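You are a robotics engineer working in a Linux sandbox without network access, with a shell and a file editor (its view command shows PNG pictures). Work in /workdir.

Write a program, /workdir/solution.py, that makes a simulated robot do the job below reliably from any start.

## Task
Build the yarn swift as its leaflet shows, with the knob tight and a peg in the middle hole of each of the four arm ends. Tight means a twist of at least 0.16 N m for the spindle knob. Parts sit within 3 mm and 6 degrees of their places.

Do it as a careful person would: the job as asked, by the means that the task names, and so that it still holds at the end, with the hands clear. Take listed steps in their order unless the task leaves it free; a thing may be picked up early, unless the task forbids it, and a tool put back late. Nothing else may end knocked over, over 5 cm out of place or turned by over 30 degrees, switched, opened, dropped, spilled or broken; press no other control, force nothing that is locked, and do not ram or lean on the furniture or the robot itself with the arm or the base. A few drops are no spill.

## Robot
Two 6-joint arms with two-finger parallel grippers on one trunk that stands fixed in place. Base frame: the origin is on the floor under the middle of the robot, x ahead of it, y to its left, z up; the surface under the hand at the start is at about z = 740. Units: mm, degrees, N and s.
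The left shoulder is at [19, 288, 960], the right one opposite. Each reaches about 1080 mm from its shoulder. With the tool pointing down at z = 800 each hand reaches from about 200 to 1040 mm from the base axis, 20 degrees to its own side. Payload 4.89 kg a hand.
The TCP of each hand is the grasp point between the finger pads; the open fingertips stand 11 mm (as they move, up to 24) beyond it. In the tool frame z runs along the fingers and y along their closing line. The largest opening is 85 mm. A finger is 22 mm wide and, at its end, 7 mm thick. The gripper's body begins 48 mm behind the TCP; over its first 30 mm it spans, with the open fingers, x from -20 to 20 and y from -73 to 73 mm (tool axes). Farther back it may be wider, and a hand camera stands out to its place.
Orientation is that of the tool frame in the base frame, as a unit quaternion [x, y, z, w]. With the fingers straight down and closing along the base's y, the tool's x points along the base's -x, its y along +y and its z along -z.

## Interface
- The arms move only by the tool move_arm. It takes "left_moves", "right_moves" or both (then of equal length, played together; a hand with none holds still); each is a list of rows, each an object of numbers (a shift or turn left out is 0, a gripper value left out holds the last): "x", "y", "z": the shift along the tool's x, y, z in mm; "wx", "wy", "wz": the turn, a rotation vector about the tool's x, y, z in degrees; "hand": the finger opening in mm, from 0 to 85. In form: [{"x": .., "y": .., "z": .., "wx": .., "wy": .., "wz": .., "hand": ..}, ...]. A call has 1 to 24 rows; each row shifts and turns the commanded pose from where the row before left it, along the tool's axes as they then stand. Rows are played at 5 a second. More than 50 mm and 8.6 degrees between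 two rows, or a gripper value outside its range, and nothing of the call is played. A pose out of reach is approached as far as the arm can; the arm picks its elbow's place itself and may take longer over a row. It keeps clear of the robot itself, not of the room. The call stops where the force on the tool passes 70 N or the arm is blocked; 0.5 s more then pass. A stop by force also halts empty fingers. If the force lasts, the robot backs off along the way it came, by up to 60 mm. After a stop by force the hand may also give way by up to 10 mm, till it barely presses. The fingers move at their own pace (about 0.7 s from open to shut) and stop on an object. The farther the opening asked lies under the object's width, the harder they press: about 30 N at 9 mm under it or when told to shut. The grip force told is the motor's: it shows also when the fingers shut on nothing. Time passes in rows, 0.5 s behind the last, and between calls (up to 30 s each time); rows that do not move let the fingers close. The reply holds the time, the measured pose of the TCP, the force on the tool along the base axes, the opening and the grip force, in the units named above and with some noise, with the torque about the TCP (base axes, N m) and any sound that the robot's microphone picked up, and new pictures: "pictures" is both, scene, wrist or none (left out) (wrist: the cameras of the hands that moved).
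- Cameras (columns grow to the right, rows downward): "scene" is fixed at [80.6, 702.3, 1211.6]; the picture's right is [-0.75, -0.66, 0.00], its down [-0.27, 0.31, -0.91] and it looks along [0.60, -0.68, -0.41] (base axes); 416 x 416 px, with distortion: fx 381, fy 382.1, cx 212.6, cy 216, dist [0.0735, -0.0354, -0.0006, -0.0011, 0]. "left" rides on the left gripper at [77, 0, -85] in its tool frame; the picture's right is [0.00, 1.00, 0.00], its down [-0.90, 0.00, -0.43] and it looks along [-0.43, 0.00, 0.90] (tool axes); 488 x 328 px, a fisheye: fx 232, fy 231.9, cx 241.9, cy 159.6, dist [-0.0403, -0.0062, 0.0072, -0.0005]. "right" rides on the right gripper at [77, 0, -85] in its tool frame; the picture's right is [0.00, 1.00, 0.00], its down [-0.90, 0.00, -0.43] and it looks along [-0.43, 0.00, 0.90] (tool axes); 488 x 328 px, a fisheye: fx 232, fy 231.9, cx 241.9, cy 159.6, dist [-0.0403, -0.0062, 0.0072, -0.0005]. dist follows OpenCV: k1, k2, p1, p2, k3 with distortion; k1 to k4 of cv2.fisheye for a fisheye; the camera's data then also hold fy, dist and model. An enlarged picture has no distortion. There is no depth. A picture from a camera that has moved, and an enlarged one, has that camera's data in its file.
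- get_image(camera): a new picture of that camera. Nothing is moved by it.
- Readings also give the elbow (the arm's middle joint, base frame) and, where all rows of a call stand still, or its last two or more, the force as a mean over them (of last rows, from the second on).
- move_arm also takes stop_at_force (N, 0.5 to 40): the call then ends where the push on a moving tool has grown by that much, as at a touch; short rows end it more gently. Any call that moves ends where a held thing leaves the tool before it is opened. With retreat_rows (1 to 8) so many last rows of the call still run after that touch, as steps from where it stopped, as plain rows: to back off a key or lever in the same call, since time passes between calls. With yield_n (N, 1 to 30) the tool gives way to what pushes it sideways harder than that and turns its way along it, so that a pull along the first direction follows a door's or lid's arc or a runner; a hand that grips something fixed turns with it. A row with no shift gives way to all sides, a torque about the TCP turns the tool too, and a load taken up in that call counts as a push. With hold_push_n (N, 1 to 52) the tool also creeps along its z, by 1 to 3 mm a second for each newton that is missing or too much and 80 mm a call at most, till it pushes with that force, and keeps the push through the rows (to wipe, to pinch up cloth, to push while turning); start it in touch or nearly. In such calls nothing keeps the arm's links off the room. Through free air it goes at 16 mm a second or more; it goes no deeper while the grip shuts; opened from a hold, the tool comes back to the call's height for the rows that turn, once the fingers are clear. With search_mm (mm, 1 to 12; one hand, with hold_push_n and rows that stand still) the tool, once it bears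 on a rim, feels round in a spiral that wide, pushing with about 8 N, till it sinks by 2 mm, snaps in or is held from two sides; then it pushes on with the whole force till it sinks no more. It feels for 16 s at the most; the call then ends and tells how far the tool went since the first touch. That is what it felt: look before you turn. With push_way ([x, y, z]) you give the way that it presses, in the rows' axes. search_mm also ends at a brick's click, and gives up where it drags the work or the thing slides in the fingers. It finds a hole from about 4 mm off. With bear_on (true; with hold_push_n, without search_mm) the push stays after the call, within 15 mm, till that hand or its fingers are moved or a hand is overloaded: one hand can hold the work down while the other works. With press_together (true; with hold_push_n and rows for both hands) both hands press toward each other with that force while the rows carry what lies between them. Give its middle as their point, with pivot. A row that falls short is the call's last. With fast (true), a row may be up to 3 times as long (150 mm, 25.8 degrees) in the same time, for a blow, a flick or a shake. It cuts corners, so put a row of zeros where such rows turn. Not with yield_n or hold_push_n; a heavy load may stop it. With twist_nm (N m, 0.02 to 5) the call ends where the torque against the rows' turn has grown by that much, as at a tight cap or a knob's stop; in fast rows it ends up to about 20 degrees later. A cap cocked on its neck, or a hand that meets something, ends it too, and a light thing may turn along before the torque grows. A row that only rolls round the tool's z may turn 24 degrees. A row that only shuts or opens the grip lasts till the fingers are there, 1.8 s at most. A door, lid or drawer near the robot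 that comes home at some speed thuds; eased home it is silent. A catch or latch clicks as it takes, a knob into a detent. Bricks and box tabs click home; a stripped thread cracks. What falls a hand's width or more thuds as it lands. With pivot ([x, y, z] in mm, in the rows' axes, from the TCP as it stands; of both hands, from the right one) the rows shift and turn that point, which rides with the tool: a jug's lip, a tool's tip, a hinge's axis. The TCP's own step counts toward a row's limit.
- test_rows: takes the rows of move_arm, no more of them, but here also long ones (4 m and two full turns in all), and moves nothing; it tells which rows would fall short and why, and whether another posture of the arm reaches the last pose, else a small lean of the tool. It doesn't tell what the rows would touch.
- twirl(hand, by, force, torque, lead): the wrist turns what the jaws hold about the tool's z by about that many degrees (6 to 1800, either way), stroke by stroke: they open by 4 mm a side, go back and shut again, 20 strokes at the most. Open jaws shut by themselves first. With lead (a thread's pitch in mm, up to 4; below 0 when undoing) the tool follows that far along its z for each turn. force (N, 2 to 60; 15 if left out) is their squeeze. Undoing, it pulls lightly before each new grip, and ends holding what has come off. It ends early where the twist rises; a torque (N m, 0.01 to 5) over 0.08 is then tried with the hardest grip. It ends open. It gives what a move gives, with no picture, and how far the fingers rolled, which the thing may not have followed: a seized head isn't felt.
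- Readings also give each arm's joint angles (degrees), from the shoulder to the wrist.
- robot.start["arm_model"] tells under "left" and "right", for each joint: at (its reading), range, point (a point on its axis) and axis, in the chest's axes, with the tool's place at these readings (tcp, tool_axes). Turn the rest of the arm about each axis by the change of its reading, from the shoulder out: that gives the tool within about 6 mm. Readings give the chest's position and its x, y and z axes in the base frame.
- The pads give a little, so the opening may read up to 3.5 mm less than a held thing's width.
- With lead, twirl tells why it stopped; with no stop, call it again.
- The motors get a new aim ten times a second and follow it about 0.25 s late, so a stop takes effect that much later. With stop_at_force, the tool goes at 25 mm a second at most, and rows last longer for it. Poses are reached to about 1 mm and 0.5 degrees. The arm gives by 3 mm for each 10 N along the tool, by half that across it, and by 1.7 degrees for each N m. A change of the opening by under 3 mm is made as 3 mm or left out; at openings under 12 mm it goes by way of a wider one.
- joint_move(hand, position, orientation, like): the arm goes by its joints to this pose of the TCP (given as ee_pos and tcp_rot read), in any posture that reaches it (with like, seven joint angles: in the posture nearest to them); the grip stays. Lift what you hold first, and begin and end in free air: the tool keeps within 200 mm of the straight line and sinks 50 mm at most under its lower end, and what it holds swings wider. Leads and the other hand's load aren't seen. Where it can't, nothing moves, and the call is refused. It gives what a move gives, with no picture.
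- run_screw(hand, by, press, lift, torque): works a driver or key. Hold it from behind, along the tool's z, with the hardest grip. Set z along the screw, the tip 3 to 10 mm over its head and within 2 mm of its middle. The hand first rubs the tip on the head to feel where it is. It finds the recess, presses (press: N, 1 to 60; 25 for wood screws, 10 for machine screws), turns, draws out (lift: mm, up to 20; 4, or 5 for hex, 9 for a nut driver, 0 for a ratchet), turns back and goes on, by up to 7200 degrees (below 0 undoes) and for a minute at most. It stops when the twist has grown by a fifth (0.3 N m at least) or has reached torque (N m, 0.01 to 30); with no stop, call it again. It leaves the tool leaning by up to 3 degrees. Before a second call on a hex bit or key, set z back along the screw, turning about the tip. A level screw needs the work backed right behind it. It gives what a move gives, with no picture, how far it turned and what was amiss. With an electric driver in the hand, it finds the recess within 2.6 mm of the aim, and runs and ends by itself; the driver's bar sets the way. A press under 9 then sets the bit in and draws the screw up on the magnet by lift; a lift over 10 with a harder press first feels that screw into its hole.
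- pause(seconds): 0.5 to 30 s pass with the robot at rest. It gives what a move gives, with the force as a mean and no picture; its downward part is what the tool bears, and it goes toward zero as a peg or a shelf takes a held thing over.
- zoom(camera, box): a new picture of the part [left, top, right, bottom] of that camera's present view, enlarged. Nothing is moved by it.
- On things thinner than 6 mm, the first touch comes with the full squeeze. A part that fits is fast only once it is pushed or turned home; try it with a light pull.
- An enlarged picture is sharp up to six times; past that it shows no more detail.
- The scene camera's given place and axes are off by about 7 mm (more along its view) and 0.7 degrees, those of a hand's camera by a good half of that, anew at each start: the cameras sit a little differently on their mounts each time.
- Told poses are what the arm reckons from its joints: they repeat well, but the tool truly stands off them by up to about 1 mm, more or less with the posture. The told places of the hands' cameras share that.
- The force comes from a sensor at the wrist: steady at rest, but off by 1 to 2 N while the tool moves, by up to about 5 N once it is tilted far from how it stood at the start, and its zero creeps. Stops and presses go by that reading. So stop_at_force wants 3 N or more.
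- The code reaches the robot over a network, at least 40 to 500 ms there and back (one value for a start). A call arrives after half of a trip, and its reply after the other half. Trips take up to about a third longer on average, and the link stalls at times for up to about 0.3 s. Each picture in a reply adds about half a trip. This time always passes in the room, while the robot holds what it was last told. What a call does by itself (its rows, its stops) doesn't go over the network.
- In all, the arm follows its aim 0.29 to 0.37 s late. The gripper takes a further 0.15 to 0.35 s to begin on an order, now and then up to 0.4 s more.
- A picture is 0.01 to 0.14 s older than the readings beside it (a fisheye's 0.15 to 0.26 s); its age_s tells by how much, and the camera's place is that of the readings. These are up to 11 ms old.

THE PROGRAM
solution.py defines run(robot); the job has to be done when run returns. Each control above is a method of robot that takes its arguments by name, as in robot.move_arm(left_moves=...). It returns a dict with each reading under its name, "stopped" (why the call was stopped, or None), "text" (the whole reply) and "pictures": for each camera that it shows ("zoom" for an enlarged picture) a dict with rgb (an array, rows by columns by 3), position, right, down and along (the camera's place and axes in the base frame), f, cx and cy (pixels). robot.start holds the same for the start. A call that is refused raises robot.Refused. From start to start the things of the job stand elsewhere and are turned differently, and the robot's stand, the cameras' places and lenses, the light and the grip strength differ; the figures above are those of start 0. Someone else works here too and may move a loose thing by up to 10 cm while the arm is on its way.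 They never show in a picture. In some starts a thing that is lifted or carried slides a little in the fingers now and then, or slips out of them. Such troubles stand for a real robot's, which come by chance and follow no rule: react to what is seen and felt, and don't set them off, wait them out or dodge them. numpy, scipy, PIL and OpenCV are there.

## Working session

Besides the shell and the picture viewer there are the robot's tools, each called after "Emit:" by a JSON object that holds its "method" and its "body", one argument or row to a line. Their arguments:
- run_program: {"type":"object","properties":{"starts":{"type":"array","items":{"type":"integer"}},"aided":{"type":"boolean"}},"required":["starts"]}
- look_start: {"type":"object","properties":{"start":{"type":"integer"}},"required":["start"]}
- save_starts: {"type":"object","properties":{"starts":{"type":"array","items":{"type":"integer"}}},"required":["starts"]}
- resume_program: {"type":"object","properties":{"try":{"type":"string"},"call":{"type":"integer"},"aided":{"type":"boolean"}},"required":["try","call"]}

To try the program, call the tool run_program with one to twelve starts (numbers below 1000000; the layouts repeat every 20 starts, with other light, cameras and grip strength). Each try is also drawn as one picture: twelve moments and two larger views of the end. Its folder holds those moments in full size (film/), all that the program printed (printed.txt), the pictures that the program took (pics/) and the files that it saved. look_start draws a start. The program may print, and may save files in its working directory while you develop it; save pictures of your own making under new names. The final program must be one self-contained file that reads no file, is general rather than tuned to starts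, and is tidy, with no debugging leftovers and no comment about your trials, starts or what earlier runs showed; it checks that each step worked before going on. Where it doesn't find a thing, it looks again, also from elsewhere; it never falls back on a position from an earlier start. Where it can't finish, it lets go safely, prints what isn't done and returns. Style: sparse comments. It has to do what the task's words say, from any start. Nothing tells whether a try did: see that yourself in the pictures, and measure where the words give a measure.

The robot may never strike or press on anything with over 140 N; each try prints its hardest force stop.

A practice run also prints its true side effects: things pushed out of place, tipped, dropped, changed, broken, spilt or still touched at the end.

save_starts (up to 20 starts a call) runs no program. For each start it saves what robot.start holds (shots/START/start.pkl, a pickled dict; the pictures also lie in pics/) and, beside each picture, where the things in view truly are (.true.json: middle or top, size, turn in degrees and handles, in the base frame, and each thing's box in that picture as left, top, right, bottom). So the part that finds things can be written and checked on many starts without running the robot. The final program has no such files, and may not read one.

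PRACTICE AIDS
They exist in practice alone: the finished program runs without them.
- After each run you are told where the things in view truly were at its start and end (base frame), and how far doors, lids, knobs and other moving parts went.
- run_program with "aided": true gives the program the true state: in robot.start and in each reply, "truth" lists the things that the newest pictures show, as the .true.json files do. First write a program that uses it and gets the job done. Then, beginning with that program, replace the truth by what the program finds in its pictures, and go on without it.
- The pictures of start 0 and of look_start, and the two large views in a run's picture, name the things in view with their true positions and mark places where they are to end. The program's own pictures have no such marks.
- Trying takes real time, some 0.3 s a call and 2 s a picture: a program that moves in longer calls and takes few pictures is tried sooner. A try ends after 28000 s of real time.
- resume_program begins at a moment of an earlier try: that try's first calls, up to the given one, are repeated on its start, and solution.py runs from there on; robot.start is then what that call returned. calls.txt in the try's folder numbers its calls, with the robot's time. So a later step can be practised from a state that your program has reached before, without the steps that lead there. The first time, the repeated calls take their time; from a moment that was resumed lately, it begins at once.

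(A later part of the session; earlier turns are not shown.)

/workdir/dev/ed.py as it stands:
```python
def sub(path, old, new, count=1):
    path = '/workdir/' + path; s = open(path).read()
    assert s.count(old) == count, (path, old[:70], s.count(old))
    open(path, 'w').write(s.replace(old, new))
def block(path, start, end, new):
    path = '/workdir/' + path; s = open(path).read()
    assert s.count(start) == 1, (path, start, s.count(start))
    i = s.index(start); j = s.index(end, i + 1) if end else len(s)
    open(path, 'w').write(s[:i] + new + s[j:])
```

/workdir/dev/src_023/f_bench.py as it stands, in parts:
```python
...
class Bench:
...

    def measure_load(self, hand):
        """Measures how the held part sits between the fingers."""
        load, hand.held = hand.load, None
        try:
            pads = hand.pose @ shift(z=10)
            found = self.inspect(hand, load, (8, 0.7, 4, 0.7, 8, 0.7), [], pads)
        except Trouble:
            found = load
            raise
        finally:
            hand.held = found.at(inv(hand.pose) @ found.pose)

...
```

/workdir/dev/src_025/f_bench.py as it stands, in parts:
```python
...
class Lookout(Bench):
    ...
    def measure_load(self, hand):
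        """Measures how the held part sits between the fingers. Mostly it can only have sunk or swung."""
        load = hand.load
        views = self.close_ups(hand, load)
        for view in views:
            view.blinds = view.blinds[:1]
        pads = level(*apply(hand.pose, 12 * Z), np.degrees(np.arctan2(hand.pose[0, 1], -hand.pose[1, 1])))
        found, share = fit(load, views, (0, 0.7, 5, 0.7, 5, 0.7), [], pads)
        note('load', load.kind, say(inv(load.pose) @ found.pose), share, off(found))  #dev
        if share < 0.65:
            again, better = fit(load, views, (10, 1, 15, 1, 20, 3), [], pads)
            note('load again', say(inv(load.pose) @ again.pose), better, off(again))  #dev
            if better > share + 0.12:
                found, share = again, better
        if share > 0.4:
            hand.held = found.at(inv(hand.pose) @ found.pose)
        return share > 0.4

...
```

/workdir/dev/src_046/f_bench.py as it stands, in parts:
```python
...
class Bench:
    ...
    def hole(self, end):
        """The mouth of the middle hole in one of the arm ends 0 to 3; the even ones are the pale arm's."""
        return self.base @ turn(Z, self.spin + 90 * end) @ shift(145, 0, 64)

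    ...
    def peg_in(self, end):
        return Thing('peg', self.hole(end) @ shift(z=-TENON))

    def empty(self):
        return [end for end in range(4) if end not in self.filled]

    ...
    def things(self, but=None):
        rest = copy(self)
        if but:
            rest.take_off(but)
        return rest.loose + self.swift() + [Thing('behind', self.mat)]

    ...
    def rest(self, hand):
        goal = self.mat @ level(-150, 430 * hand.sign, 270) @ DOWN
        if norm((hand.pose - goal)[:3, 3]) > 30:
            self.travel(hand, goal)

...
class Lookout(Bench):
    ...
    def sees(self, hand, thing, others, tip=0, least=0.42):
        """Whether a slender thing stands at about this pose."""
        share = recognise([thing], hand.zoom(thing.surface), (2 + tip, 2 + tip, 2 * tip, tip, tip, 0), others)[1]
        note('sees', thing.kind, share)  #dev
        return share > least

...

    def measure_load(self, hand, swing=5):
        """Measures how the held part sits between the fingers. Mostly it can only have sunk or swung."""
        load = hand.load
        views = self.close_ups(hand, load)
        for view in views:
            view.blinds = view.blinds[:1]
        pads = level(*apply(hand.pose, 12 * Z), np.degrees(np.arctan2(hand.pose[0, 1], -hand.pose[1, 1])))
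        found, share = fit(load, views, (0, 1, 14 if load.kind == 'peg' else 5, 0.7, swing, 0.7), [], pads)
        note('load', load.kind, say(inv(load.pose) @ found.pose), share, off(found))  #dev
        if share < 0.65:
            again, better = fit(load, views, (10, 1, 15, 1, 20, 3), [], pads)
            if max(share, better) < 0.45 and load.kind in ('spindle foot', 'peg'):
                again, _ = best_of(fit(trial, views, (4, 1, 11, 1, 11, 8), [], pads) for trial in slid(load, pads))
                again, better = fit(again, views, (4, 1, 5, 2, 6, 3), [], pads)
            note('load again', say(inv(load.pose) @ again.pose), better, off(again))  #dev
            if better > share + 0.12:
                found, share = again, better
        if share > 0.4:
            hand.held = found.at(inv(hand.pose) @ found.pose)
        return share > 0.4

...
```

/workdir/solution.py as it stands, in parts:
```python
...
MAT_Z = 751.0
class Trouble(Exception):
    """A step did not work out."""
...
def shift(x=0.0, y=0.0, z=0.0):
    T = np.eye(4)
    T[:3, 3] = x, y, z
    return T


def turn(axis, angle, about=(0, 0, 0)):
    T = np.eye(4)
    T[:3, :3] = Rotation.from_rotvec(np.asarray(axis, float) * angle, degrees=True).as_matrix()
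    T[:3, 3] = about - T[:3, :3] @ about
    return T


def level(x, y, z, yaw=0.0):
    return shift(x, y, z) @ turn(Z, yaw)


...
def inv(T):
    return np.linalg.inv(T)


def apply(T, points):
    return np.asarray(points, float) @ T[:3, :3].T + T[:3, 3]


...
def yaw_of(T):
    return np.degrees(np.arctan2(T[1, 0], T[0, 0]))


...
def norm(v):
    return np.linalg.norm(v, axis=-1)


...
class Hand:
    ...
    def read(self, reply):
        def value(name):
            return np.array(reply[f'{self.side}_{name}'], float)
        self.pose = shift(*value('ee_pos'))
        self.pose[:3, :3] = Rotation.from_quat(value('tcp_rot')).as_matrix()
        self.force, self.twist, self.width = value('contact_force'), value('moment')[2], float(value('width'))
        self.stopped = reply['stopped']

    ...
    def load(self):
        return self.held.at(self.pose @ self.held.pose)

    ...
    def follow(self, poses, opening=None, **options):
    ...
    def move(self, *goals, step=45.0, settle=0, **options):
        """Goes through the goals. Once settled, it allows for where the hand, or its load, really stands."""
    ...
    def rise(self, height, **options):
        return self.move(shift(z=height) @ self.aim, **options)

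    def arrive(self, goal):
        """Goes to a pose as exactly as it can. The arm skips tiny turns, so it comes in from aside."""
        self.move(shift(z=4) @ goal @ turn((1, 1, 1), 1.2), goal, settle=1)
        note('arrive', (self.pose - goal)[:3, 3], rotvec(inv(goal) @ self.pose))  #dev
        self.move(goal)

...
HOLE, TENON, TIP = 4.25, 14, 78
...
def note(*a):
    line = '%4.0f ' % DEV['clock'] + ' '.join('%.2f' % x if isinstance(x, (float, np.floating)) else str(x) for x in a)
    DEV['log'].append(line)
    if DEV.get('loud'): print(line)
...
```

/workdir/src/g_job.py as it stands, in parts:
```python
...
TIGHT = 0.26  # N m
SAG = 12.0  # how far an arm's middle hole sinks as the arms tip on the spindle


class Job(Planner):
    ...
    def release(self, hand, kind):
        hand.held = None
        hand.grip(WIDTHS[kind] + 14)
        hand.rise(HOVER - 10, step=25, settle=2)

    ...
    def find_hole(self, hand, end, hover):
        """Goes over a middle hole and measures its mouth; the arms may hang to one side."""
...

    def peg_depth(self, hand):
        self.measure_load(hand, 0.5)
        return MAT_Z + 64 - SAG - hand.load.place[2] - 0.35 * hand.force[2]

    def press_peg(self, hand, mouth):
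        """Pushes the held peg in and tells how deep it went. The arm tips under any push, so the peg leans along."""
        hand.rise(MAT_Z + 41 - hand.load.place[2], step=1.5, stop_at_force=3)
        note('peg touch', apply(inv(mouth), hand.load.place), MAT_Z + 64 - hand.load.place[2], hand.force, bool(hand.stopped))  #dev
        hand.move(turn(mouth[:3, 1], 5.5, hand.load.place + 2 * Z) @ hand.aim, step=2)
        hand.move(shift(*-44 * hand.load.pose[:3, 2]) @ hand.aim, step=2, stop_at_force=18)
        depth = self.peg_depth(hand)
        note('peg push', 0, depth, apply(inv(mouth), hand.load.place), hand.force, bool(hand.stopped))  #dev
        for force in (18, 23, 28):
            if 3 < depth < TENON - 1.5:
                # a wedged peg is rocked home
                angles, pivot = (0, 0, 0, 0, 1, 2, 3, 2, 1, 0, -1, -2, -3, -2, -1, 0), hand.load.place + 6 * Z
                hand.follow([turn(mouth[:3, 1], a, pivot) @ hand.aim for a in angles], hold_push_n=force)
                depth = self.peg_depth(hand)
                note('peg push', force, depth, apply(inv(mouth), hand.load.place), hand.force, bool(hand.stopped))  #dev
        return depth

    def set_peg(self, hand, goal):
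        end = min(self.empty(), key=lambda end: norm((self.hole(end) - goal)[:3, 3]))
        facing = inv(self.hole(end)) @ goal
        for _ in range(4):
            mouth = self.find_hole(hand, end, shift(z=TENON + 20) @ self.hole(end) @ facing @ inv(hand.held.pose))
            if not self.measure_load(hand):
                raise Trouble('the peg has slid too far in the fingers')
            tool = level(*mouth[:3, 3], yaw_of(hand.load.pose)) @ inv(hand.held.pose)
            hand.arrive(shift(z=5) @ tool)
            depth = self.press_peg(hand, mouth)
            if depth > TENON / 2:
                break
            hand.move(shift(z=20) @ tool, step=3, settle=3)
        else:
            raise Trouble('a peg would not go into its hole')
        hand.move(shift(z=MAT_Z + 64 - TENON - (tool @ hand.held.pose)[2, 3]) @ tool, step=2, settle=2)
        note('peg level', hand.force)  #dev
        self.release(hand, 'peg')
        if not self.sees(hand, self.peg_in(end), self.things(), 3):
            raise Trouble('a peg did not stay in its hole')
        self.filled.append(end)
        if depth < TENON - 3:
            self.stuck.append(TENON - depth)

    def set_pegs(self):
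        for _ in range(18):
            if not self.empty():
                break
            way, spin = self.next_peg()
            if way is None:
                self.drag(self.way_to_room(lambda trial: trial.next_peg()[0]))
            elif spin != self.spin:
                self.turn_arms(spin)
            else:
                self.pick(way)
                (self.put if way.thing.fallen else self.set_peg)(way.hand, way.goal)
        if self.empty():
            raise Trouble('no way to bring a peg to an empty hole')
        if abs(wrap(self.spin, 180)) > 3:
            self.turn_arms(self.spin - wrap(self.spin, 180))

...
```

```bash
cd /workdir && cat src/a_base.py src/b_hand.py; cat dev/ed.py dev/build.sh dev/resume.py
```

```text
"""Builds the yarn swift: feet, collar, arms, knob and four pegs. Lengths in mm, angles in degrees."""
from collections import Counter, namedtuple
from contextlib import suppress
from copy import copy
from functools import cache, cached_property
from heapq import nlargest
from itertools import islice, product
from operator import itemgetter

import cv2
import numpy as np
from scipy.linalg import eigvalsh
from scipy.ndimage import gaussian_filter, gaussian_filter1d
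from scipy.optimize import least_squares
from scipy.spatial.transform import Rotation

Y, Z = np.eye(3)[1:]
MAT_Z = 751.0


class Trouble(Exception):
    """A step did not work out."""


# ---------------------------------------------------------------- poses (4 x 4 matrices)

def shift(x=0.0, y=0.0, z=0.0):
    T = np.eye(4)
    T[:3, 3] = x, y, z
    return T


def turn(axis, angle, about=(0, 0, 0)):
    T = np.eye(4)
    T[:3, :3] = Rotation.from_rotvec(np.asarray(axis, float) * angle, degrees=True).as_matrix()
    T[:3, 3] = about - T[:3, :3] @ about
    return T


def level(x, y, z, yaw=0.0):
    return shift(x, y, z) @ turn(Z, yaw)


def nudge(d):
    return shift(*d[:3]) @ turn(d[3:], 1.0)


def inv(T):
    return np.linalg.inv(T)


def apply(T, points):
    return np.asarray(points, float) @ T[:3, :3].T + T[:3, 3]


def rotvec(T):
    return Rotation.from_matrix(T[:3, :3]).as_rotvec(degrees=True)


def yaw_of(T):
    return np.degrees(np.arctan2(T[1, 0], T[0, 0]))


def lean_of(T):
    return np.degrees(np.arccos(np.clip(T[2, 2], -1, 1)))


def wrap(angle, period=360):
    return (angle + period / 2) % period - period / 2


def norm(v):
    return np.linalg.norm(v, axis=-1)


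def unit(v):
    return v / np.maximum(norm(v), 1e-9)[..., None]


def ring(count):
    a = np.linspace(0, 2 * np.pi, count, endpoint=False)
    return np.c_[np.cos(a), np.sin(a), 0 * a]


def lattice(xs, ys):
    return np.stack(np.meshgrid(xs, ys, [0.0], indexing='ij'), -1)[:, :, 0]


DOWN = turn(Y, 180)


# ---------------------------------------------------------------- cameras and hands

class View:
    """A picture with its camera, corrected by the error of the camera's mount."""

    def __init__(self, picture, mount=np.zeros(6), blinds=()):
        self.picture, self.blinds = picture, blinds
        self.rgb = picture['rgb'].astype(np.float32)
        self.told = np.eye(4)
        self.told[:3] = np.c_[picture['right'], picture['down'], picture['along'], picture['position']]
        self.correct(mount)

    def correct(self, mount):
        self.pose = self.told @ nudge(mount)
        self.eye = self.pose[:3, 3]
        return self

    def project(self, points):
        pic = self.picture
        c = (np.asarray(points, float) - self.eye) @ self.pose[:3, :3]
        r = np.maximum(np.hypot(c[..., 0], c[..., 1]), 1e-9)
        k = pic.get('dist')
        if pic.get('model') == 'fisheye':
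            t = np.minimum(np.arctan2(r, c[..., 2]), 1.4)
            bent = t * (1 + k[0] * t**2 + k[1] * t**4 + k[2] * t**6 + k[3] * t**8)
        else:
            bent = t = np.minimum(r / np.maximum(c[..., 2], 1e-9), 1.2 if k is not None else 20)
            if k is not None:
                bent = t * (1 + k[0] * t**2 + k[1] * t**4)
        return c[..., :2] * (bent / r)[..., None] * [pic['f'], pic.get('fy', pic['f'])] + [pic['cx'], pic['cy']]

    def shows(self, uv):
        return ((uv > 3) & (uv < np.subtract(self.rgb.shape[1::-1], 4))).all(-1)

    def sample(self, uv):
        flat = uv.reshape(len(uv), -1, 2).astype(np.float32)
        colours = cv2.remap(self.rgb, flat[..., 0], flat[..., 1], cv2.INTER_LINEAR, borderMode=cv2.BORDER_REPLICATE)
        return colours.reshape(*uv.shape[:-1], 3)


REACH, ROLL = 800, 165


class Hand:
    def __init__(self, robot, side):
        self.robot, self.side, self.sign = robot, side, 1 if side == 'left' else -1
        self.mount, self.calibrated, self.held = np.zeros(6), False, None
        self.lens = View(robot.start['pictures'][side])
        self.read(robot.start)
        self.camera = inv(self.pose) @ self.lens.told
        self.aim = self.pose

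    def read(self, reply):
        def value(name):
            return np.array(reply[f'{self.side}_{name}'], float)
        self.pose = shift(*value('ee_pos'))
        self.pose[:3, :3] = Rotation.from_quat(value('tcp_rot')).as_matrix()
        self.force, self.twist, self.width = value('contact_force'), value('moment')[2], float(value('width'))
        self.stopped = reply['stopped']

    def posture(self, T):
        """How far the arm is stretched at these tool poses (817 is straight), and the angle of its last joint."""
        T = np.asarray(T)
        wrist = T[..., :3, 3] - 242 * T[..., :3, 2] - [60, 420 * self.sign, 960]
        offset = self.sign * np.arcsin(np.minimum(1, 134 / norm(wrist[..., :2])))
        swing = np.arctan2(wrist[..., 1], wrist[..., 0]) + offset
        out = np.stack([np.cos(swing), np.sin(swing), 0 * swing], -1)
        link = unit(np.cross(np.cross(Z, out), T[..., :3, 2]))
        end = wrist + 100 * link
        roll = np.arctan2((T[..., :3, 1] * link).sum(-1), (T[..., :3, 0] * link).sum(-1))
        return np.hypot((end * out).sum(-1), end[..., 2]), self.sign * np.degrees(roll)

    @property
    def load(self):
        return self.held.at(self.pose @ self.held.pose)

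    def send(self, rows, **options):
        """Plays the rows and tells whether they ran to their end."""
        self.read(self.robot.move_arm(**{f'{self.side}_moves': rows}, **options))
        if self.stopped or 'hold_push_n' in options or norm((self.pose - self.aim)[:3, 3]) > 8:
            self.aim = self.pose
        if self.held and (self.width < WIDTHS[self.held.kind] - 6 or 'left the tool' in (self.stopped or '')):
            kind, self.held = self.held.kind, None
            raise Trouble(f'the {kind} slipped out of the fingers')
        if self.stopped and not options:
            raise Trouble(f'the {self.side} hand was stopped: {self.stopped}')
        return not self.stopped

    def follow(self, poses, opening=None, **options):
        for first in range(0, len(poses), 24):
            rows = []
            for T in poses[first:first + 24]:
                step, self.aim = inv(self.aim) @ T, T
                rows.append(dict(zip(('x', 'y', 'z', 'wx', 'wy', 'wz'), map(float, (*step[:3, 3], *rotvec(step))))))
            if opening is not None:
                rows[0]['hand'] = float(opening)
            if not self.send(rows, **options):
                return False
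        return True

    def line(self, start, goal, step=45.0):
        """Poses on the straight way, turning the way round that the last joint allows."""
        spin = rotvec(inv(start) @ goal)
        if abs(self.posture(start)[1] - self.sign * spin[2] - self.posture(goal)[1]) > 180:
            spin = spin - 360 * unit(spin)
        way = goal[:3, 3] - start[:3, 3]
        count = int(np.ceil(max(1, norm(way) / step, norm(spin) / min(step / 2.5, 8))))
        return [shift(*way * k / count) @ start @ turn(spin, k / count) for k in range(1, count + 1)]

    def move(self, *goals, step=45.0, settle=0, **options):
        """Goes through the goals. Once settled, it allows for where the hand, or its load, really stands."""
        poses = [self.aim]
        for goal in goals:
            poses += self.line(poses[-1], goal, step) + [goal]
        done = self.follow(poses[1:-1] + [goal] * settle, **options)
        if settle:
            note('  lands', (self.pose - self.aim)[:3, 3]) if norm((self.pose - self.aim)[:3, 3]) > 2 else None  #dev
            miss = (self.pose - self.aim) @ (self.held.pose if self.held else shift())
            self.aim = shift(*0.6 * miss[:3, 3]) @ self.aim
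        return done

    def rise(self, height, **options):
        return self.move(shift(z=height) @ self.aim, **options)

    def arrive(self, goal):
        """Goes to a pose as exactly as it can. The arm skips tiny turns, so it comes in from aside."""
        self.move(shift(z=4) @ goal @ turn((1, 1, 1), 1.2), goal, settle=1)
        note('arrive', (self.pose - goal)[:3, 3], rotvec(inv(goal) @ self.pose))  #dev
        self.move(goal)

    def roll(self, angle, step):
        count = max(1, int(np.ceil(abs(angle) / step)))
        self.aim = self.aim @ turn(Z, angle)
        self.send([{'wz': float(angle / count)}] * count)

    def grip(self, opening):
        self.send([{'hand': float(opening)}])

    def body(self):
        return [Thing('hand', self.pose, gripper(round(self.width)))] + ([self.load] if self.held else [])

    def look(self):
        return View(self.robot.get_image(camera=self.side)['pictures'][self.side], self.mount, self.body())

    def zoom(self, points, margin=10):
        """An enlarged picture of these points."""
        self.lens.told = self.pose @ self.camera
        height, width = self.lens.rgb.shape[:2]
        uv = np.clip(self.lens.correct(self.mount).project(points), 0, [width, height])
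        half = min(max(np.ptp(uv, axis=0).max() / 2 + margin, 32), height / 2)
        u, v = np.clip((uv.min(0) + uv.max(0)) / 2, half, [width - half, height - half])
        box = [int(u - half), int(v - half), int(u + half), int(v + half)]
        return View(self.robot.zoom(camera=self.side, box=box)['pictures']['zoom'], self.mount, self.body())
def sub(path, old, new, count=1):
    path = '/workdir/' + path; s = open(path).read()
    assert s.count(old) == count, (path, old[:70], s.count(old))
    open(path, 'w').write(s.replace(old, new))
def block(path, start, end, new):
    path = '/workdir/' + path; s = open(path).read()
    assert s.count(start) == 1, (path, start, s.count(start))
    i = s.index(start); j = s.index(end, i + 1) if end else len(s)
    open(path, 'w').write(s[:i] + new + s[j:])
cd /workdir
if [ "$1" = final ]; then cat src/[a-g]_*.py | grep -v '#dev$' > solution.py
else cat src/[a-g]_*.py dev/devhead.py dev/devtail.py > solution.py; fi
python3 -m py_compile solution.py && wc -l solution.py
"usage: resume.py RUN CALL [file with def RESUME(job, args)] ; builds solution.py that starts from the snapshot at that call"
import sys, pickle, base64, os
os.system('sh /workdir/dev/build.sh')
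s = [s for s in pickle.load(open(f'/workdir/runs/{sys.argv[1]}/snaps.pkl', 'rb')) if s['call'] == int(sys.argv[2])][-1]
print(s['name'], s['call'], s['clock'])
code = open(sys.argv[3]).read() if len(sys.argv) > 3 else 'def RESUME(job, args): onward(job)\n'
open('/workdir/solution.py', 'a').write(f"\nimport base64\nSTATE = pickle.loads(base64.b64decode({base64.b64encode(pickle.dumps(s))!r}))\n" + code)
```

```bash
cd /workdir && sed -n 305,360p src/f_bench.py; cat dev/devhead.py dev/devtail.py; ls runs | tail -30
```

```text
        """Pegs stand in their stand or in the arms, unless one has fallen."""
        def missing():
            return 4 - sum(thing.kind == 'peg' for thing in self.things() + self.loads())

        if not self.part('stand'):
            return False
        self.loose = [thing for thing in self.loose if thing.kind != 'peg']
        hand = self.nearest(self.part('stand').place)
        for pose in sorted(self.stand_places(), key=lambda T: norm((T - hand.pose @ hand.camera)[:3, 3])):
            if missing() and self.sees(hand, Thing('peg', pose), self.things()):
                self.loose.append(Thing('peg', pose))
        for end in self.empty() if 'knob' in self.built else ():
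            if missing() and self.sees(self.nearest(self.hole(end)[:3, 3]), self.peg_in(end), self.things(), 3, 0.6):
                self.filled.append(end)
        while missing() and (peg := self.spot('peg', views, self.things())):
            self.loose.append(peg)
        return not missing()

    def find_swift(self, views):
        feet, arms = self.feet(), self.arms()
        others = self.loose + [Thing('behind', self.mat)]
        found = top = self.spot((arms or feet).kind, views, others, 48 if arms else 0)
        if not top:
            return False
        if arms:
            view = self.nearest(top.place).zoom(apply(shift(*top.place), ring(8) * 130 - 40 * Z))
            tries = [feet.at(level(*top.place[:2], MAT_Z, yaw)) for yaw in range(0, 90, 6)]
            found, share = best_of(fit(thing, [view], (2, 2, 0, 0, 0, 4), [top, *others]) for thing in tries)
            note('feet', say(found.pose), share, off(found))  #dev
            if share < 0.35:
                return False
        change = wrap(yaw_of(found.pose) - yaw_of(self.base), 90 if feet.kind == 'feet' else 180)
        self.base = level(*top.place[:2], MAT_Z, yaw_of(self.base) + change)
        if arms:
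            change = wrap(yaw_of(top.pose) - yaw_of(self.arms().pose), 90 if arms.kind == 'arms' else 180)
            self.spin = wrap(self.spin + change)
        return True

    def feet(self):
        return Thing('feet' if 'cross foot' in self.built else 'spindle foot', self.base)

    def arms(self):
        if 'dark arm' in self.built:
            return Thing('arms', self.seat('dark arm'))
        return Thing('pale arm', self.seat('pale arm')) if 'pale arm' in self.built else None

    def close_ups(self, hand, thing, middle=0):
        """An enlarged picture of a thing, and of a long one's middle as well."""
        points, out = thing.surface, norm(thing.shape.surface[:, :2] - [middle, 0])
        return [hand.zoom(points[out < radius]) for radius in ((140,) if thing.kind in ROUND else (140, 36))]

    def look_twice(self, hand, goal, thing, middle=0):
        """Goes to a pose by way of one beside it, where the load hides less, with close-ups from both."""
        sides = [goal @ shift(y=y) for y in (-45, 45)]
        beside = max(sides, key=lambda T: self.route(hand, T)[0] - norm((T - hand.aim)[:3, 3]) / 200)
        views = []
import pickle, time, sys
np.set_printoptions(precision=2, suppress=True, linewidth=200)
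DEV = dict(clock=0, truth=None, t0=time.time(), log=[])
NAMES = {'spindle foot':'spindle foot','cross foot':'cross foot','bearing collar':'collar','pale swift arm':'pale arm','dark swift arm':'dark arm','spindle knob':'knob','swift peg':'peg'}
def say(T): return np.r_[T[:3,3], yaw_of(T), lean_of(T)]
def note(*a):
    line = '%4.0f ' % DEV['clock'] + ' '.join('%.2f' % x if isinstance(x, (float, np.floating)) else str(x) for x in a)
    DEV['log'].append(line)
    if DEV.get('loud'): print(line)
def off(thing):
    kind = {'feet': 'spindle foot', 'arms': 'dark arm'}.get(thing.kind, thing.kind)
    ts = [t for t in DEV['truth'] or () if NAMES.get(t['name']) == kind]
    if not ts: return ''
    mid = apply(thing.pose, [0, 0, SHAPES[kind].high[2] / 2])
    t = min(ts, key=lambda t: norm(mid - t['centre']))
    return 'OFF %s %.0f tilt %s' % (np.round(mid - t['centre'], 1), 0 if kind in ROUND else wrap(yaw_of(thing.pose) - t['yaw'], 180), t['tilt'])


_fit, _run = fit, run
FITS, PICS, SNAPS = [], [], []
def pack(t): return (t.kind, t.pose, None if t.kind != 'hand' else [k for k in range(87) if gripper(k) is t.shape][0])
def fit(thing, views, spread, others=(), axes=None):
    out = _fit(thing, views, spread, others, axes)
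    FITS.append(dict(clock=DEV['clock'], thing=pack(thing), spread=spread, others=[pack(t) for t in others], axes=axes, out=out[0].pose, share=out[1],
                     views=[(v.picture['n'], v.pose, [pack(t) for t in v.blinds]) for v in views], truth=DEV['truth']))
    return out
class Tap:
    def __init__(s, robot): s.r, s.Refused = robot, robot.Refused; s.start = s.see(robot.start); DEV['calls'] = 0
    def see(s, r):
        DEV['calls'] = DEV.get('calls', 0) + 1
        DEV['clock'] = r.get('clock') or DEV['clock']
        if r.get('truth'): DEV['truth'] = r['truth']
        for p in (r.get('pictures') or {}).values():
            p['n'] = len(PICS); PICS.append({**p, 'clock': DEV['clock'], 'rgb': cv2.imencode('.jpg', p['rgb'], [1, 97])[1]})
        for l in r['text'].split('\n'):
            if any(w in l for w in ('thud', 'crack', 'click', 'short', 'limit', 'felt', 'search', 'sank')): note('   TEXT', l[:200])
        return r
    def __getattr__(s, name): return lambda **k: s.see(getattr(s.r, name)(**k))
def snap(name):
    old = getattr(Job, name)
    def new(self, *a):
        SNAPS.append(dict(name=name, call=DEV['calls'], clock=DEV['clock'], args=[x.side if isinstance(x, Hand) else None if isinstance(x, Way) else x for x in a],
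                          job={**{k: copy(getattr(self, k)) for k in ('mat', 'base', 'built', 'filled', 'spin')}, 'loose': [pack(t) for t in self.loose]},
                          hands=[(h.mount, h.held and pack(h.held), h.aim, h.camera) for h in self.hands]))
        note('--', name, a[0].thing.kind if a and isinstance(a[0], Way) else '', 'call', DEV['calls'])
        return old(self, *a)
    new.__name__ = name
    setattr(Job, name, new)
for name in ('pick', 'stack', 'lower', 'tighten', 'set_pegs', 'set_peg', 'turn_arms', 'recover'): snap(name)
def restore(robot, s):
    start = robot.pause(seconds=.5)
    start['pictures'] = {side: robot.get_image(camera=side)['pictures'][side] for side in ('left', 'right')}
    robot.start = start
    job = Job(robot); job.__dict__.update(s['job']); job.loose = [Thing(k, T) for k, T, _ in job.loose]
    for h, (mount, held, aim, camera) in zip(job.hands, s['hands']): h.calibrated = True; h.mount, h.held, h.aim, h.camera = mount, held and Thing(*held[:2]), aim, camera
    args = [job.hands[a == 'right'] if isinstance(a, str) else a for a in s['args']]
    return job, args
def onward(job, tight=False):
    job.tight = tight; job.work([job.build] + [job.tighten] * (not tight) + [job.set_pegs]); print('left', job.undone())
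RESUME = None
def run(robot):
    import traceback
    try:
        RESUME(*restore(Tap(robot), STATE)) if RESUME else _run(Tap(robot))
    except Exception:
        DEV['log'].append(traceback.format_exc()); print(traceback.format_exc()[-600:])
    finally:
        print('clock %.0f real %.0f' % (DEV['clock'], time.time() - DEV['t0']))
        open('notes.txt', 'w').write('\n'.join(DEV['log']) + '\n')
        pickle.dump(dict(fits=FITS, pics=PICS), open('log.pkl', 'wb')); pickle.dump(SNAPS, open('snaps.pkl', 'wb'))
040_start108
040_start109
041_start104
041_start107
042_start104
043_start51
044_start51
045_start104
046_start110
046_start111
046_start112
046_start113
046_start114
046_start115
046_start116
046_start117
046_start118
046_start119
047_start115
048_start120
048_start121
048_start122
048_start123
048_start124
048_start125
048_start126
048_start127
048_start128
048_start129
049_start128
```

```bash
cd /workdir && ls runs/049_start128 runs/048_start127; grep -h "peg touch\|peg push\|peg level" runs/049_start128/notes.txt | head -20; echo; grep -h "peg touch\|peg push\|peg level" runs/044_start51/notes.txt | head -20; echo;  grep -h "peg touch\|peg push\|peg level" runs/043_start51/notes.txt | head; echo; grep -h "peg touch\|peg push\|peg level" runs/040_start10*/notes.txt | head -70
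```

```text
runs/048_start127:
calls.txt
film
film.png
pics
printed.txt
solution.py

runs/049_start128:
calls.txt
film
film.png
pics
printed.txt
solution.py

1304 peg level [-2.6 -0.6 -0.1]

grep: runs/049_start128/notes.txt: No such file or directory
grep: runs/040_start10*/notes.txt: No such file or directory
```

```bash
cd /workdir && ls runs/*/notes.txt | tail -20; grep -n "peg\|lower" runs/044_start51/notes.txt | tail -40; grep -h "peg" runs/043_start51/notes.txt | tail -30
```

```text
runs/034_start31/notes.txt
runs/035_start15/notes.txt
runs/036_start42/notes.txt
runs/036_start43/notes.txt
runs/036_start44/notes.txt
runs/036_start45/notes.txt
runs/036_start46/notes.txt
runs/036_start47/notes.txt
runs/036_start48/notes.txt
runs/036_start49/notes.txt
runs/036_start50/notes.txt
runs/036_start51/notes.txt
runs/037_start46/notes.txt
runs/038_start45/notes.txt
runs/039_start45/notes.txt
runs/041_start104/notes.txt
runs/041_start107/notes.txt
runs/043_start51/notes.txt
runs/044_start51/notes.txt
runs/045_start104/notes.txt
1:1252 -- set_peg  call 3
3:1260 load peg [ 0.07  0.72  0.6  -0.    0.17] 0.88 OFF [-0.8  0.6  0. ] 0 tilt 0
5:1269 load peg [-0.18 -0.04 -0.83  0.    0.25] 0.67 OFF [-0.7  0.4 -0.6] 0 tilt 1
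6:1274 load peg [-0.05 -0.04  0.62  0.    0.27] 0.75 OFF [-1.1 -0.   0.1] 0 tilt 5
7:1279 load peg [-0.28  0.23  0.83 -0.    0.37] 0.69 OFF [-1.3  1.   1.1] 0 tilt 4
8:1286 load peg [ 0.1  -0.44 -0.78  0.    0.24] 0.65 OFF [-0.2  0.8 -0.3] 0 tilt 5
10:1292 load peg [ 0.3   0.14  0.2  -0.    0.26] 0.76 OFF [-0.7  0.6  0.2] 0 tilt 5
11:1298 load peg [ 0.04  0.25 -1.01 -0.    0.17] 0.63 OFF [-0.1  0.9 -0.9] 0 tilt 6
14:1304 peg level [-2.6 -0.6 -0.1]
16:1308 sees peg 0.93
1252 -- set_peg  call 3
1260 load peg [ 0.04  0.89  0.65 -0.    0.27] 0.88 OFF [-1.   0.4  1. ] 0 tilt 0
1269 load peg [ 0.12 -0.26  0.3  -0.    0.13] 0.79 OFF [-0.4  0.   1. ] 0 tilt 1
    job.set_peg(*args); job.rest(args[0])
  File "solution.py", line 1523, in set_peg
    depth = self.press_peg(hand, mouth)
  File "solution.py", line 1718, in press_peg
    print(tag, 'depth %.1f' % depth, 'F', hand.force, 'M', r[hand.side + '_moment'], 'lean %.1f' % lean_of(hand.load.pose), 'peg', near['centre'], near['tilt'], [(t['name'][:4], t['tilt'], t['centre'][2]) for t in ts if t['name'] != 'swift peg'])
```

```bash
cd /workdir && tail -n 60 runs/049_start128/calls.txt | cut -c1-260; cat runs/049_start128/printed.txt | tail -20
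```

```text
380 570.5 s zoom
381 573.6 s move_arm
382 573.7 s zoom
383 576.5 s move_arm
384 577.9 s move_arm
385 579.3 s move_arm
386 585.0 s move_arm
387 586.4 s move_arm
388 586.5 s zoom
389 586.8 s zoom
390 588.6 s move_arm
391 588.8 s zoom
392 589.0 s zoom
393 589.3 s zoom
394 591.0 s move_arm
395 592.0 s move_arm
396 596.0 s move_arm
397 598.2 s move_arm
398 601.7 s move_arm
399 602.0 s zoom
400 604.9 s move_arm
401 606.3 s move_arm
402 608.2 s move_arm
403 608.3 s zoom
404 612.7 s move_arm
405 612.8 s zoom
406 616.0 s move_arm
407 616.1 s zoom
408 618.9 s move_arm
409 620.3 s move_arm
410 621.7 s move_arm
411 626.6 s move_arm
412 626.8 s zoom
413 627.0 s zoom
414 628.8 s move_arm
415 629.0 s zoom
416 629.2 s zoom
417 629.5 s zoom
418 631.2 s move_arm
419 632.3 s move_arm
420 635.8 s move_arm
421 638.0 s move_arm
422 642.0 s move_arm
423 643.1 s pause
424 643.3 s get_image
425 643.5 s get_image
426 643.6 s get_image
427 643.9 s get_image
428 648.0 s move_arm
429 648.1 s get_image
430 648.3 s get_image
431 650.8 s move_arm
432 650.9 s get_image
433 651.1 s get_image
434 655.2 s move_arm
435 655.4 s get_image
436 655.6 s get_image
437 658.1 s move_arm
438 658.2 s get_image
439 658.4 s get_image
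stopped in row 17 (right hand): the force on the tool changed by as much as was asked; the commanded pose now lies on the row's line, as far along as the tool got [-0.1, 0.3, 4.9]
push tip [839.46 -29.92 787.96] est 13.1 F [ 0.9 -0.8  5.6] peg [844.0, -33.0, 845.0] 6 [('spin', 0, 140.0, [729.0, 64.0, 791.0]), ('pale', 6, -40.0, [729.0, 63.0, 808.0]), ('dark', 6, 50.0, [729.0, 64.0, 808.0])]
rock 18 tip [840.36 -29.61 785.39] est 11.3 F [ 3.3 -2.1 18. ] peg [844.0, -33.0, 842.0] 6 [('spin', 0, 140.0, [729.0, 64.0, 791.0]), ('pale', 7, -40.0, [729.0, 64.0, 808.0]), ('dark', 6, 50.0, [729.0, 64.0, 808.0])]
ease tip [839.82 -29.45 788.03] est 13.4 F [ 1.3 -0.8  4.5] peg [844.0, -32.0, 845.0] 6 [('spin', 0, 140.0, [729.0, 64.0, 790.0]), ('pale', 6, -40.0, [729.0, 64.0, 808.0]), ('dark', 6, 50.0, [729.0, 64.0, 808.0])]
rock 23 tip [840.45 -29.92 783.79] est 11.3 F [ 3.5 -2.8 22.6] peg [844.0, -33.0, 841.0] 7 [('spin', 0, 140.0, [729.0, 64.0, 791.0]), ('pale', 7, -40.0, [729.0, 64.0, 808.0]), ('dark', 7, 50.0, [729.0, 64.0, 808.0])]
ease tip [839.   -29.75 787.34] est 14.2 F [ 0.1 -0.2  4.2] peg [843.0, -33.0, 845.0] 6 [('spin', 0, 140.0, [729.0, 64.0, 791.0]), ('pale', 6, -40.0, [729.0, 64.0, 808.0]), ('dark', 6, 50.0, [729.0, 64.0, 808.0])]
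```

```bash
cd /workdir && grep -h "peg touch\|peg push" runs/036_start4[2-5]/notes.txt runs/036_start51/notes.txt | cut -c1-110 | head -50; grep -n "peg\|TENON" src/c_shapes.py; tail -12 runs/044_start51/printed.txt | cut -c1-220
```

```text
 977 peg touch [ -0.09   0.59 -13.33] 12.93 [-0.3 -0.2  1.7] True
 983 peg push 18 11.71 [ -2.66  -0.85 -25.99] [-1.  -1.1  5.4] True
 987 peg push 25 13.28 [ -4.5   -0.04 -28.04] [-1.1 -0.7  6.8] True
1026 peg touch [  0.1    0.14 -14.62] 15.62 [ 0.5 -1.3  1. ] True
1032 peg push 18 14.97 [ -1.28   1.81 -28.21] [ 0.1 -0.8  6.4] True
1081 peg touch [ -0.35  -0.4  -14.91] 14.36 [-1.   0.4  0.1] True
1087 peg push 18 14.40 [ -1.03  -1.58 -28.11] [ 0.  -0.7  3.4] True
 741 peg touch [  0.01   0.02 -15.52] 16.00 [0.4 1.  1.5] True
 747 peg push 18 14.75 [ -1.4    0.14 -28.4 ] [-1.1  0.7  6.1] True
 819 peg touch [  0.57   0.91 -13.31] 13.82 [-0.2 -0.4  1.2] True
 825 peg push 18 13.70 [ -0.79   2.16 -26.95] [ 0.9 -0.6  5.1] True
 866 peg touch [  0.27  -0.   -13.23] 13.17 [0.5 0.4 1.8] True
 872 peg push 18 13.45 [ -1.05  -0.71 -27.37] [-0.6 -0.1  5.3] True
 934 peg touch [  0.49   0.45 -13.37] 12.18 [0.4 0.7 0.5] True
 940 peg push 18 14.29 [ -0.99  -0.17 -29.41] [0.3 0.2 5.5] True
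 665 peg touch [  0.01   0.28 -15.67] 15.41 [0.2 0.4 2.3] True
 671 peg push 18 12.08 [ -0.6    0.11 -26.82] [-0.4  0.1  7.1] True
 705 peg touch [  0.17   0.11 -13.02] 12.69 [0.  0.2 2.2] True
 712 peg push 18 14.77 [ -2.17  -2.05 -29.19] [-0.7  1.5  6. ] True
 745 peg touch [  0.35  -0.4  -12.63] 12.63 [ 0.4 -0.3  2.6] True
 751 peg push 18 12.33 [ -0.89   1.42 -26.28] [ 0.4 -0.2  5.5] True
 871 peg touch [ -0.84   0.2  -17.34] 14.32 [0.1 0.4 2.2] True
 877 peg push 18 16.24 [ -4.31  -0.41 -32.1 ] [1.5 1.2 2.6] True
 643 peg touch [  0.27   0.36 -13.  ] 13.55 [-0.5  0.3  1.8] True
 649 peg push 18 12.83 [ -3.13  -0.72 -26.26] [-0.8  0.2  5.6] True
 716 peg touch [ -0.05   0.6  -16.45] 17.26 [-0.6  0.4  2.1] True
 722 peg push 18 18.21 [ -0.89   2.23 -31.97] [-0.3 -1.2  7.4] True
1064 peg touch [ -0.26   0.52 -16.21] 16.10 [0.9 1.2 1.7] True
1070 peg push 18 14.13 [ -1.44  -1.08 -28.64] [-1.1  0.6  6.9] True
1110 peg touch [ -0.1   -0.45 -11.89] 12.06 [-0.3  1.3  1.9] True
1117 peg push 18 13.00 [ -1.06  -2.57 -26.85] [0.  0.9 5.7] True
1195 peg touch [  0.25   0.38 -13.22] 13.22 [-0.7  0.4  1.6] True
1201 peg push 18 13.53 [ -0.62   2.84 -27.4 ] [0.1 0.2 5.4] True
1266 peg touch [ -0.1    0.07 -14.17] 11.79 [-0.4  0.3  2.1] True
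1272 peg push 18 5.56 [ -1.8   -0.77 -22.15] [-1.8  0.4  6.4] True
1276 peg push 25 7.33 [ -2.5   -1.31 -24.82] [-2.5 -0.1  9. ] True
1279 peg push 32 10.92 [ -2.57  -0.63 -28.63] [-1.9  0.2  9.6] True
108:HOLE, TENON, TIP = 4.25, 14, 78
118:    'peg': turned([(4, 0), (4, 14), (7.5, 14), (7.5, 102), (9.5, 107), (9.5, 111), (6, 115)],
128:ROUND = ('collar', 'knob', 'peg')
129:WIDTHS = {'spindle foot': 8, 'cross foot': 40, 'collar': 32, 'pale arm': 30, 'dark arm': 30, 'knob': 32, 'peg': 16}
157:            tip = mm * (self.fallen and self.kind == 'peg')
mouth [ 559.01  -23.87  817.4  -159.97    1.13] tool [ 559.9   -23.5   901.4  -159.83  179.27] (np.float64(558.1035321789361), np.float64(6.293480263941453))
touch depth 0.3 F [-0.9 -0.2  2.3] M [-0.01, 0.04, -0.04] lean 0.6 peg [559.0, -24.0, 860.0] 1 [('spin', 0, 790.0), ('pale', 1, 807.0), ('dark', 5, 808.0)]
lean depth -0.3 F [-0.5  0.3  1.2] M [-0.06, 0.05, -0.05] lean 5.1 peg [555.0, -26.0, 860.0] 5 [('spin', 0, 790.0), ('pale', 0, 807.0), ('dark', 4, 808.0)]
push18 depth 8.7 F [-1.7  0.1  6.9] M [-0.08, 0.08, -0.05] lean 4.7 peg [556.0, -26.0, 848.0] 4 [('spin', 0, 790.0), ('pale', 2, 807.0), ('dark', 6, 808.0)]
rock1 depth 13.0 F [-6.3 -2.1 16.1] M [-0.12, 0.17, -0.06] lean 4.8 peg [555.0, -26.0, 842.0] 5 [('spin', 1, 790.0), ('pale', 2, 807.0), ('dark', 7, 808.0)]
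rock0 depth 13.1 F [-5.7 -1.5 17.2] M [-0.13, 0.25, -0.05] lean 5.2 peg [556.0, -26.0, 841.0] 5 [('spin', 1, 790.0), ('pale', 2, 807.0), ('dark', 7, 808.0)]
rock1 depth 14.7 F [-5.3 -1.4 15.1] M [-0.18, 0.26, -0.04] lean 6.1 peg [555.0, -26.0, 841.0] 6 [('spin', 1, 790.0), ('pale', 2, 807.0), ('dark', 7, 808.0)]
clock 1312 real 1420
```

```bash
cd /workdir && cat > /tmp/e1.py <<'EOF'
exec(open('/workdir/dev/ed.py').read())
block('src/g_job.py', "    def peg_depth(self, hand):", "    def set_pegs(self):", '''    def press_peg(self, hand, mouth):
        """Rocks the held peg home and tells how deep it went. The arm tips under any push, so the peg leans along."""
        hand.rise(MAT_Z + 41 - hand.load.place[2], step=1.5, stop_at_force=3)
        note('peg touch', apply(inv(mouth), hand.load.place), MAT_Z + 64 - hand.load.place[2], hand.force, bool(hand.stopped))  #dev
        hand.move(turn(mouth[:3, 1], 5.5, hand.load.place + 2 * Z) @ hand.aim, step=2)
        hand.move(shift(*-24 * hand.load.pose[:3, 2]) @ hand.aim, step=2, stop_at_force=8)
        note('peg push', 0, MAT_Z + 64 - SAG - hand.load.place[2] - 0.2 * hand.force[2], hand.force, bool(hand.stopped))  #dev
        for force in (15, 19, 24):
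            angles, pivot = (0, 0, 0, 0, 1, 2, 3, 2, 1, 0, -1, -2, -3, -2, -1, 0), hand.load.place + 6 * Z
            hand.follow([turn(mouth[:3, 1], angle, pivot) @ hand.aim for angle in angles], hold_push_n=force)
            depth = MAT_Z + 64 - SAG - hand.load.place[2] - GIVE * hand.force[2]
            note('peg push', force, depth, apply(inv(mouth), hand.load.place), hand.force, bool(hand.stopped))  #dev
            if not 3 < depth < TENON - 1:
                break
        return depth

    def set_peg(self, hand, goal):
        end = min(self.empty(), key=lambda end: norm((self.hole(end) - goal)[:3, 3]))
        facing = inv(self.hole(end)) @ goal
        for _ in range(4):
            mouth = self.find_hole(hand, end, shift(z=TENON + 20) @ self.hole(end) @ facing @ inv(hand.held.pose))
            if not self.measure_load(hand):
                raise Trouble('the peg has slid too far in the fingers')
            tool = level(*mouth[:3, 3], yaw_of(hand.load.pose)) @ inv(hand.held.pose)
            hand.arrive(shift(z=5) @ tool)
            unloaded = hand.force[2]
            depth = self.press_peg(hand, mouth)
            if depth > TENON - 3:
                break
            hand.move(shift(z=16) @ tool, step=3, settle=3)
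            note('peg lifted', hand.force[2] - unloaded)  #dev
            if hand.force[2] < unloaded - 1.2:
                # it does not come out again: the swift hangs on it
                break
        else:
            raise Trouble('a peg would not go into its hole')
        hand.move(shift(z=MAT_Z + 63.5 - depth - (tool @ hand.held.pose)[2, 3]) @ tool, step=2, settle=2)
        note('peg level', hand.force)  #dev
        self.release(hand, 'peg')
        if not self.sees(hand, self.peg_in(end), self.things(), 3):
            raise Trouble('a peg did not stay in its hole')
        self.filled.append(end)
        if depth <= TENON - 3:
            self.stuck.append(TENON - depth)

''')
sub('src/g_job.py', "SAG = 12.0  # how far an arm's middle hole sinks as the arms tip on the spindle\n",
    "SAG = 12.0  # how far an arm's middle hole sinks as the arms tip on the spindle\nGIVE = 0.2  # and how much farther for each newton\n")
sub('src/f_bench.py', "def measure_load(self, hand, swing=5):", "def measure_load(self, hand):")
sub('src/f_bench.py', "0.7, swing, 0.7)", "0.7, 5, 0.7)")
EOF
python3 /tmp/e1.py && sh dev/build.sh && python3 dev/undef.py; sed -n 1,40p runs/044_start51/solution.py >/dev/null; tail -45 runs/044_start51/solution.py | cut -c1-170 | grep -v "^STATE" | tail -14
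```

```text
1711 solution.py
undefined {'STATE'}
attrs {'__dict__'}
unused {'__name__', None, 'sys', 'onward', '_', '__getattr__'}
    print('mouth', say(mouth), 'tool', say(hand.pose), hand.posture(hand.pose))
    hand.rise(MAT_Z + 41 - hand.load.place[2], step=1.5, stop_at_force=3)
    tell(self, hand, 'touch')
    hand.move(turn(mouth[:3, 1], 5.5, hand.load.place + 2 * Z) @ hand.aim, step=2)
    tell(self, hand, 'lean')
    hand.move(shift(*-44 * hand.load.pose[:3, 2]) @ hand.aim, step=2, stop_at_force=18)
    depth = tell(self, hand, 'push18')
    for axis in (1, 0, 1):
        hand.follow([turn(mouth[:3, axis], a, hand.load.place + 6 * Z) @ hand.aim for a in (0, 0, 0, 0, 1, 2, 3, 2, 1, 0, -1, -2, -3, -2, -1, 0)], hold_push_n=18)
        depth = tell(self, hand, 'rock%d' % axis)
    return depth
Job.press_peg = press_peg
def RESUME(job, args):
    job.set_peg(*args); job.rest(args[0])
```

```bash
cd /workdir && cat > /tmp/r1.py <<'EOF'
def RESUME(job, args):
    job.set_peg(*args); job.rest(args[0])
EOF
python3 dev/resume.py 036_start51 751 /tmp/r1.py
```

```text
1711 solution.py
set_peg 751 1250.2
```

Emit:
{"method": "resume_program", "body": {
  "try": "036_start51",
  "call": 751,
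  "aided": true
}}

```text
start 51: the program ran to its end; ended at 1294 s after 22 calls; force stops 0; side effects: none; picture: runs/050_start51/film.png
truly, at the start (base frame, mm): spindle foot middle [802.0, 38.0, 790.0], turned 70.0 degrees; cross foot middle [760.0, 346.0, 760.0], turned -104.0 degrees; bearing collar middle [660.0, 318.0, 766.0], turned -74.0 degrees; pale swift arm middle [575.0, 250.0, 759.0], turned -90.0 degrees; dark swift arm middle [636.0, -135.0, 759.0], turned -90.0 degrees; swift peg middle [730.0, -215.0, 810.0], turned -90.0 degrees; swift peg middle [730.0, -275.0, 810.0], turned -90.0 degrees; swift peg middle [790.0, -215.0, 810.0], turned -90.0 degrees; swift peg middle [790.0, -275.0, 810.0], turned -90.0 degrees; spindle knob middle [718.0, -162.0, 764.0], turned 136.0 degrees; swift board middle [710.0, 60.0, 753.0], turned -90.0 degrees
truly, at the end (base frame, mm): spindle foot middle [696.0, 25.0, 790.0], turned 110.0 degrees; cross foot middle [696.0, 25.0, 760.0], turned -160.0 degrees; bearing collar middle [696.0, 25.0, 784.0], turned -102.0 degrees; pale swift arm middle [696.0, 25.0, 807.0], turned 110.0 degrees; dark swift arm middle [696.0, 25.0, 807.0], turned 20.0 degrees; swift peg middle [832.0, 75.0, 858.0], turned 65.0 degrees; swift peg middle [746.0, -110.0, 859.0], turned 155.0 degrees; swift peg middle [562.0, -24.0, 859.0], turned -70.0 degrees; swift peg middle [646.0, 160.0, 859.0], turned 68.0 degrees; spindle knob middle [696.0, 25.0, 830.0], turned 143.0 degrees
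clock 1294 real 1537
```

```bash
cd /workdir && cat runs/050_start51/notes.txt | cut -c1-150; sh dev/build.sh
```

```text
1252 -- set_peg  call 3
1260 see dark arm [-0.09 -0.38  0.05  0.04  1.12] 0.90 OFF [0.1 0.9 0. ] 0 tilt 1
1260 load peg [ 0.04  0.89  0.65 -0.    0.27] 0.88 OFF [-1.   0.4  1. ] 0 tilt 0
1264 arrive [0.   0.52 0.43] [ 0.12  0.17 -0.  ]
1269 peg touch [  0.87  -0.25 -14.59] 12.35 [-1.3 -0.1  2.7] True
1274 peg push 0 5.84 [-1.3  0.4  3.7] True
1278 peg push 15 10.91 [ -1.46   0.   -27.47] [-3.5 -0.5 11.8] False
1282 peg push 19 15.61 [ -1.     0.29 -33.2 ] [-6.1 -1.8 16.9] False
1285   lands [-0.5  -0.08 -5.54]
1285 peg level [-6.4 -1.8  3.4]
1289   lands [ 0.92  0.26 -3.01]
1289 sees peg 0.98
1711 solution.py
```

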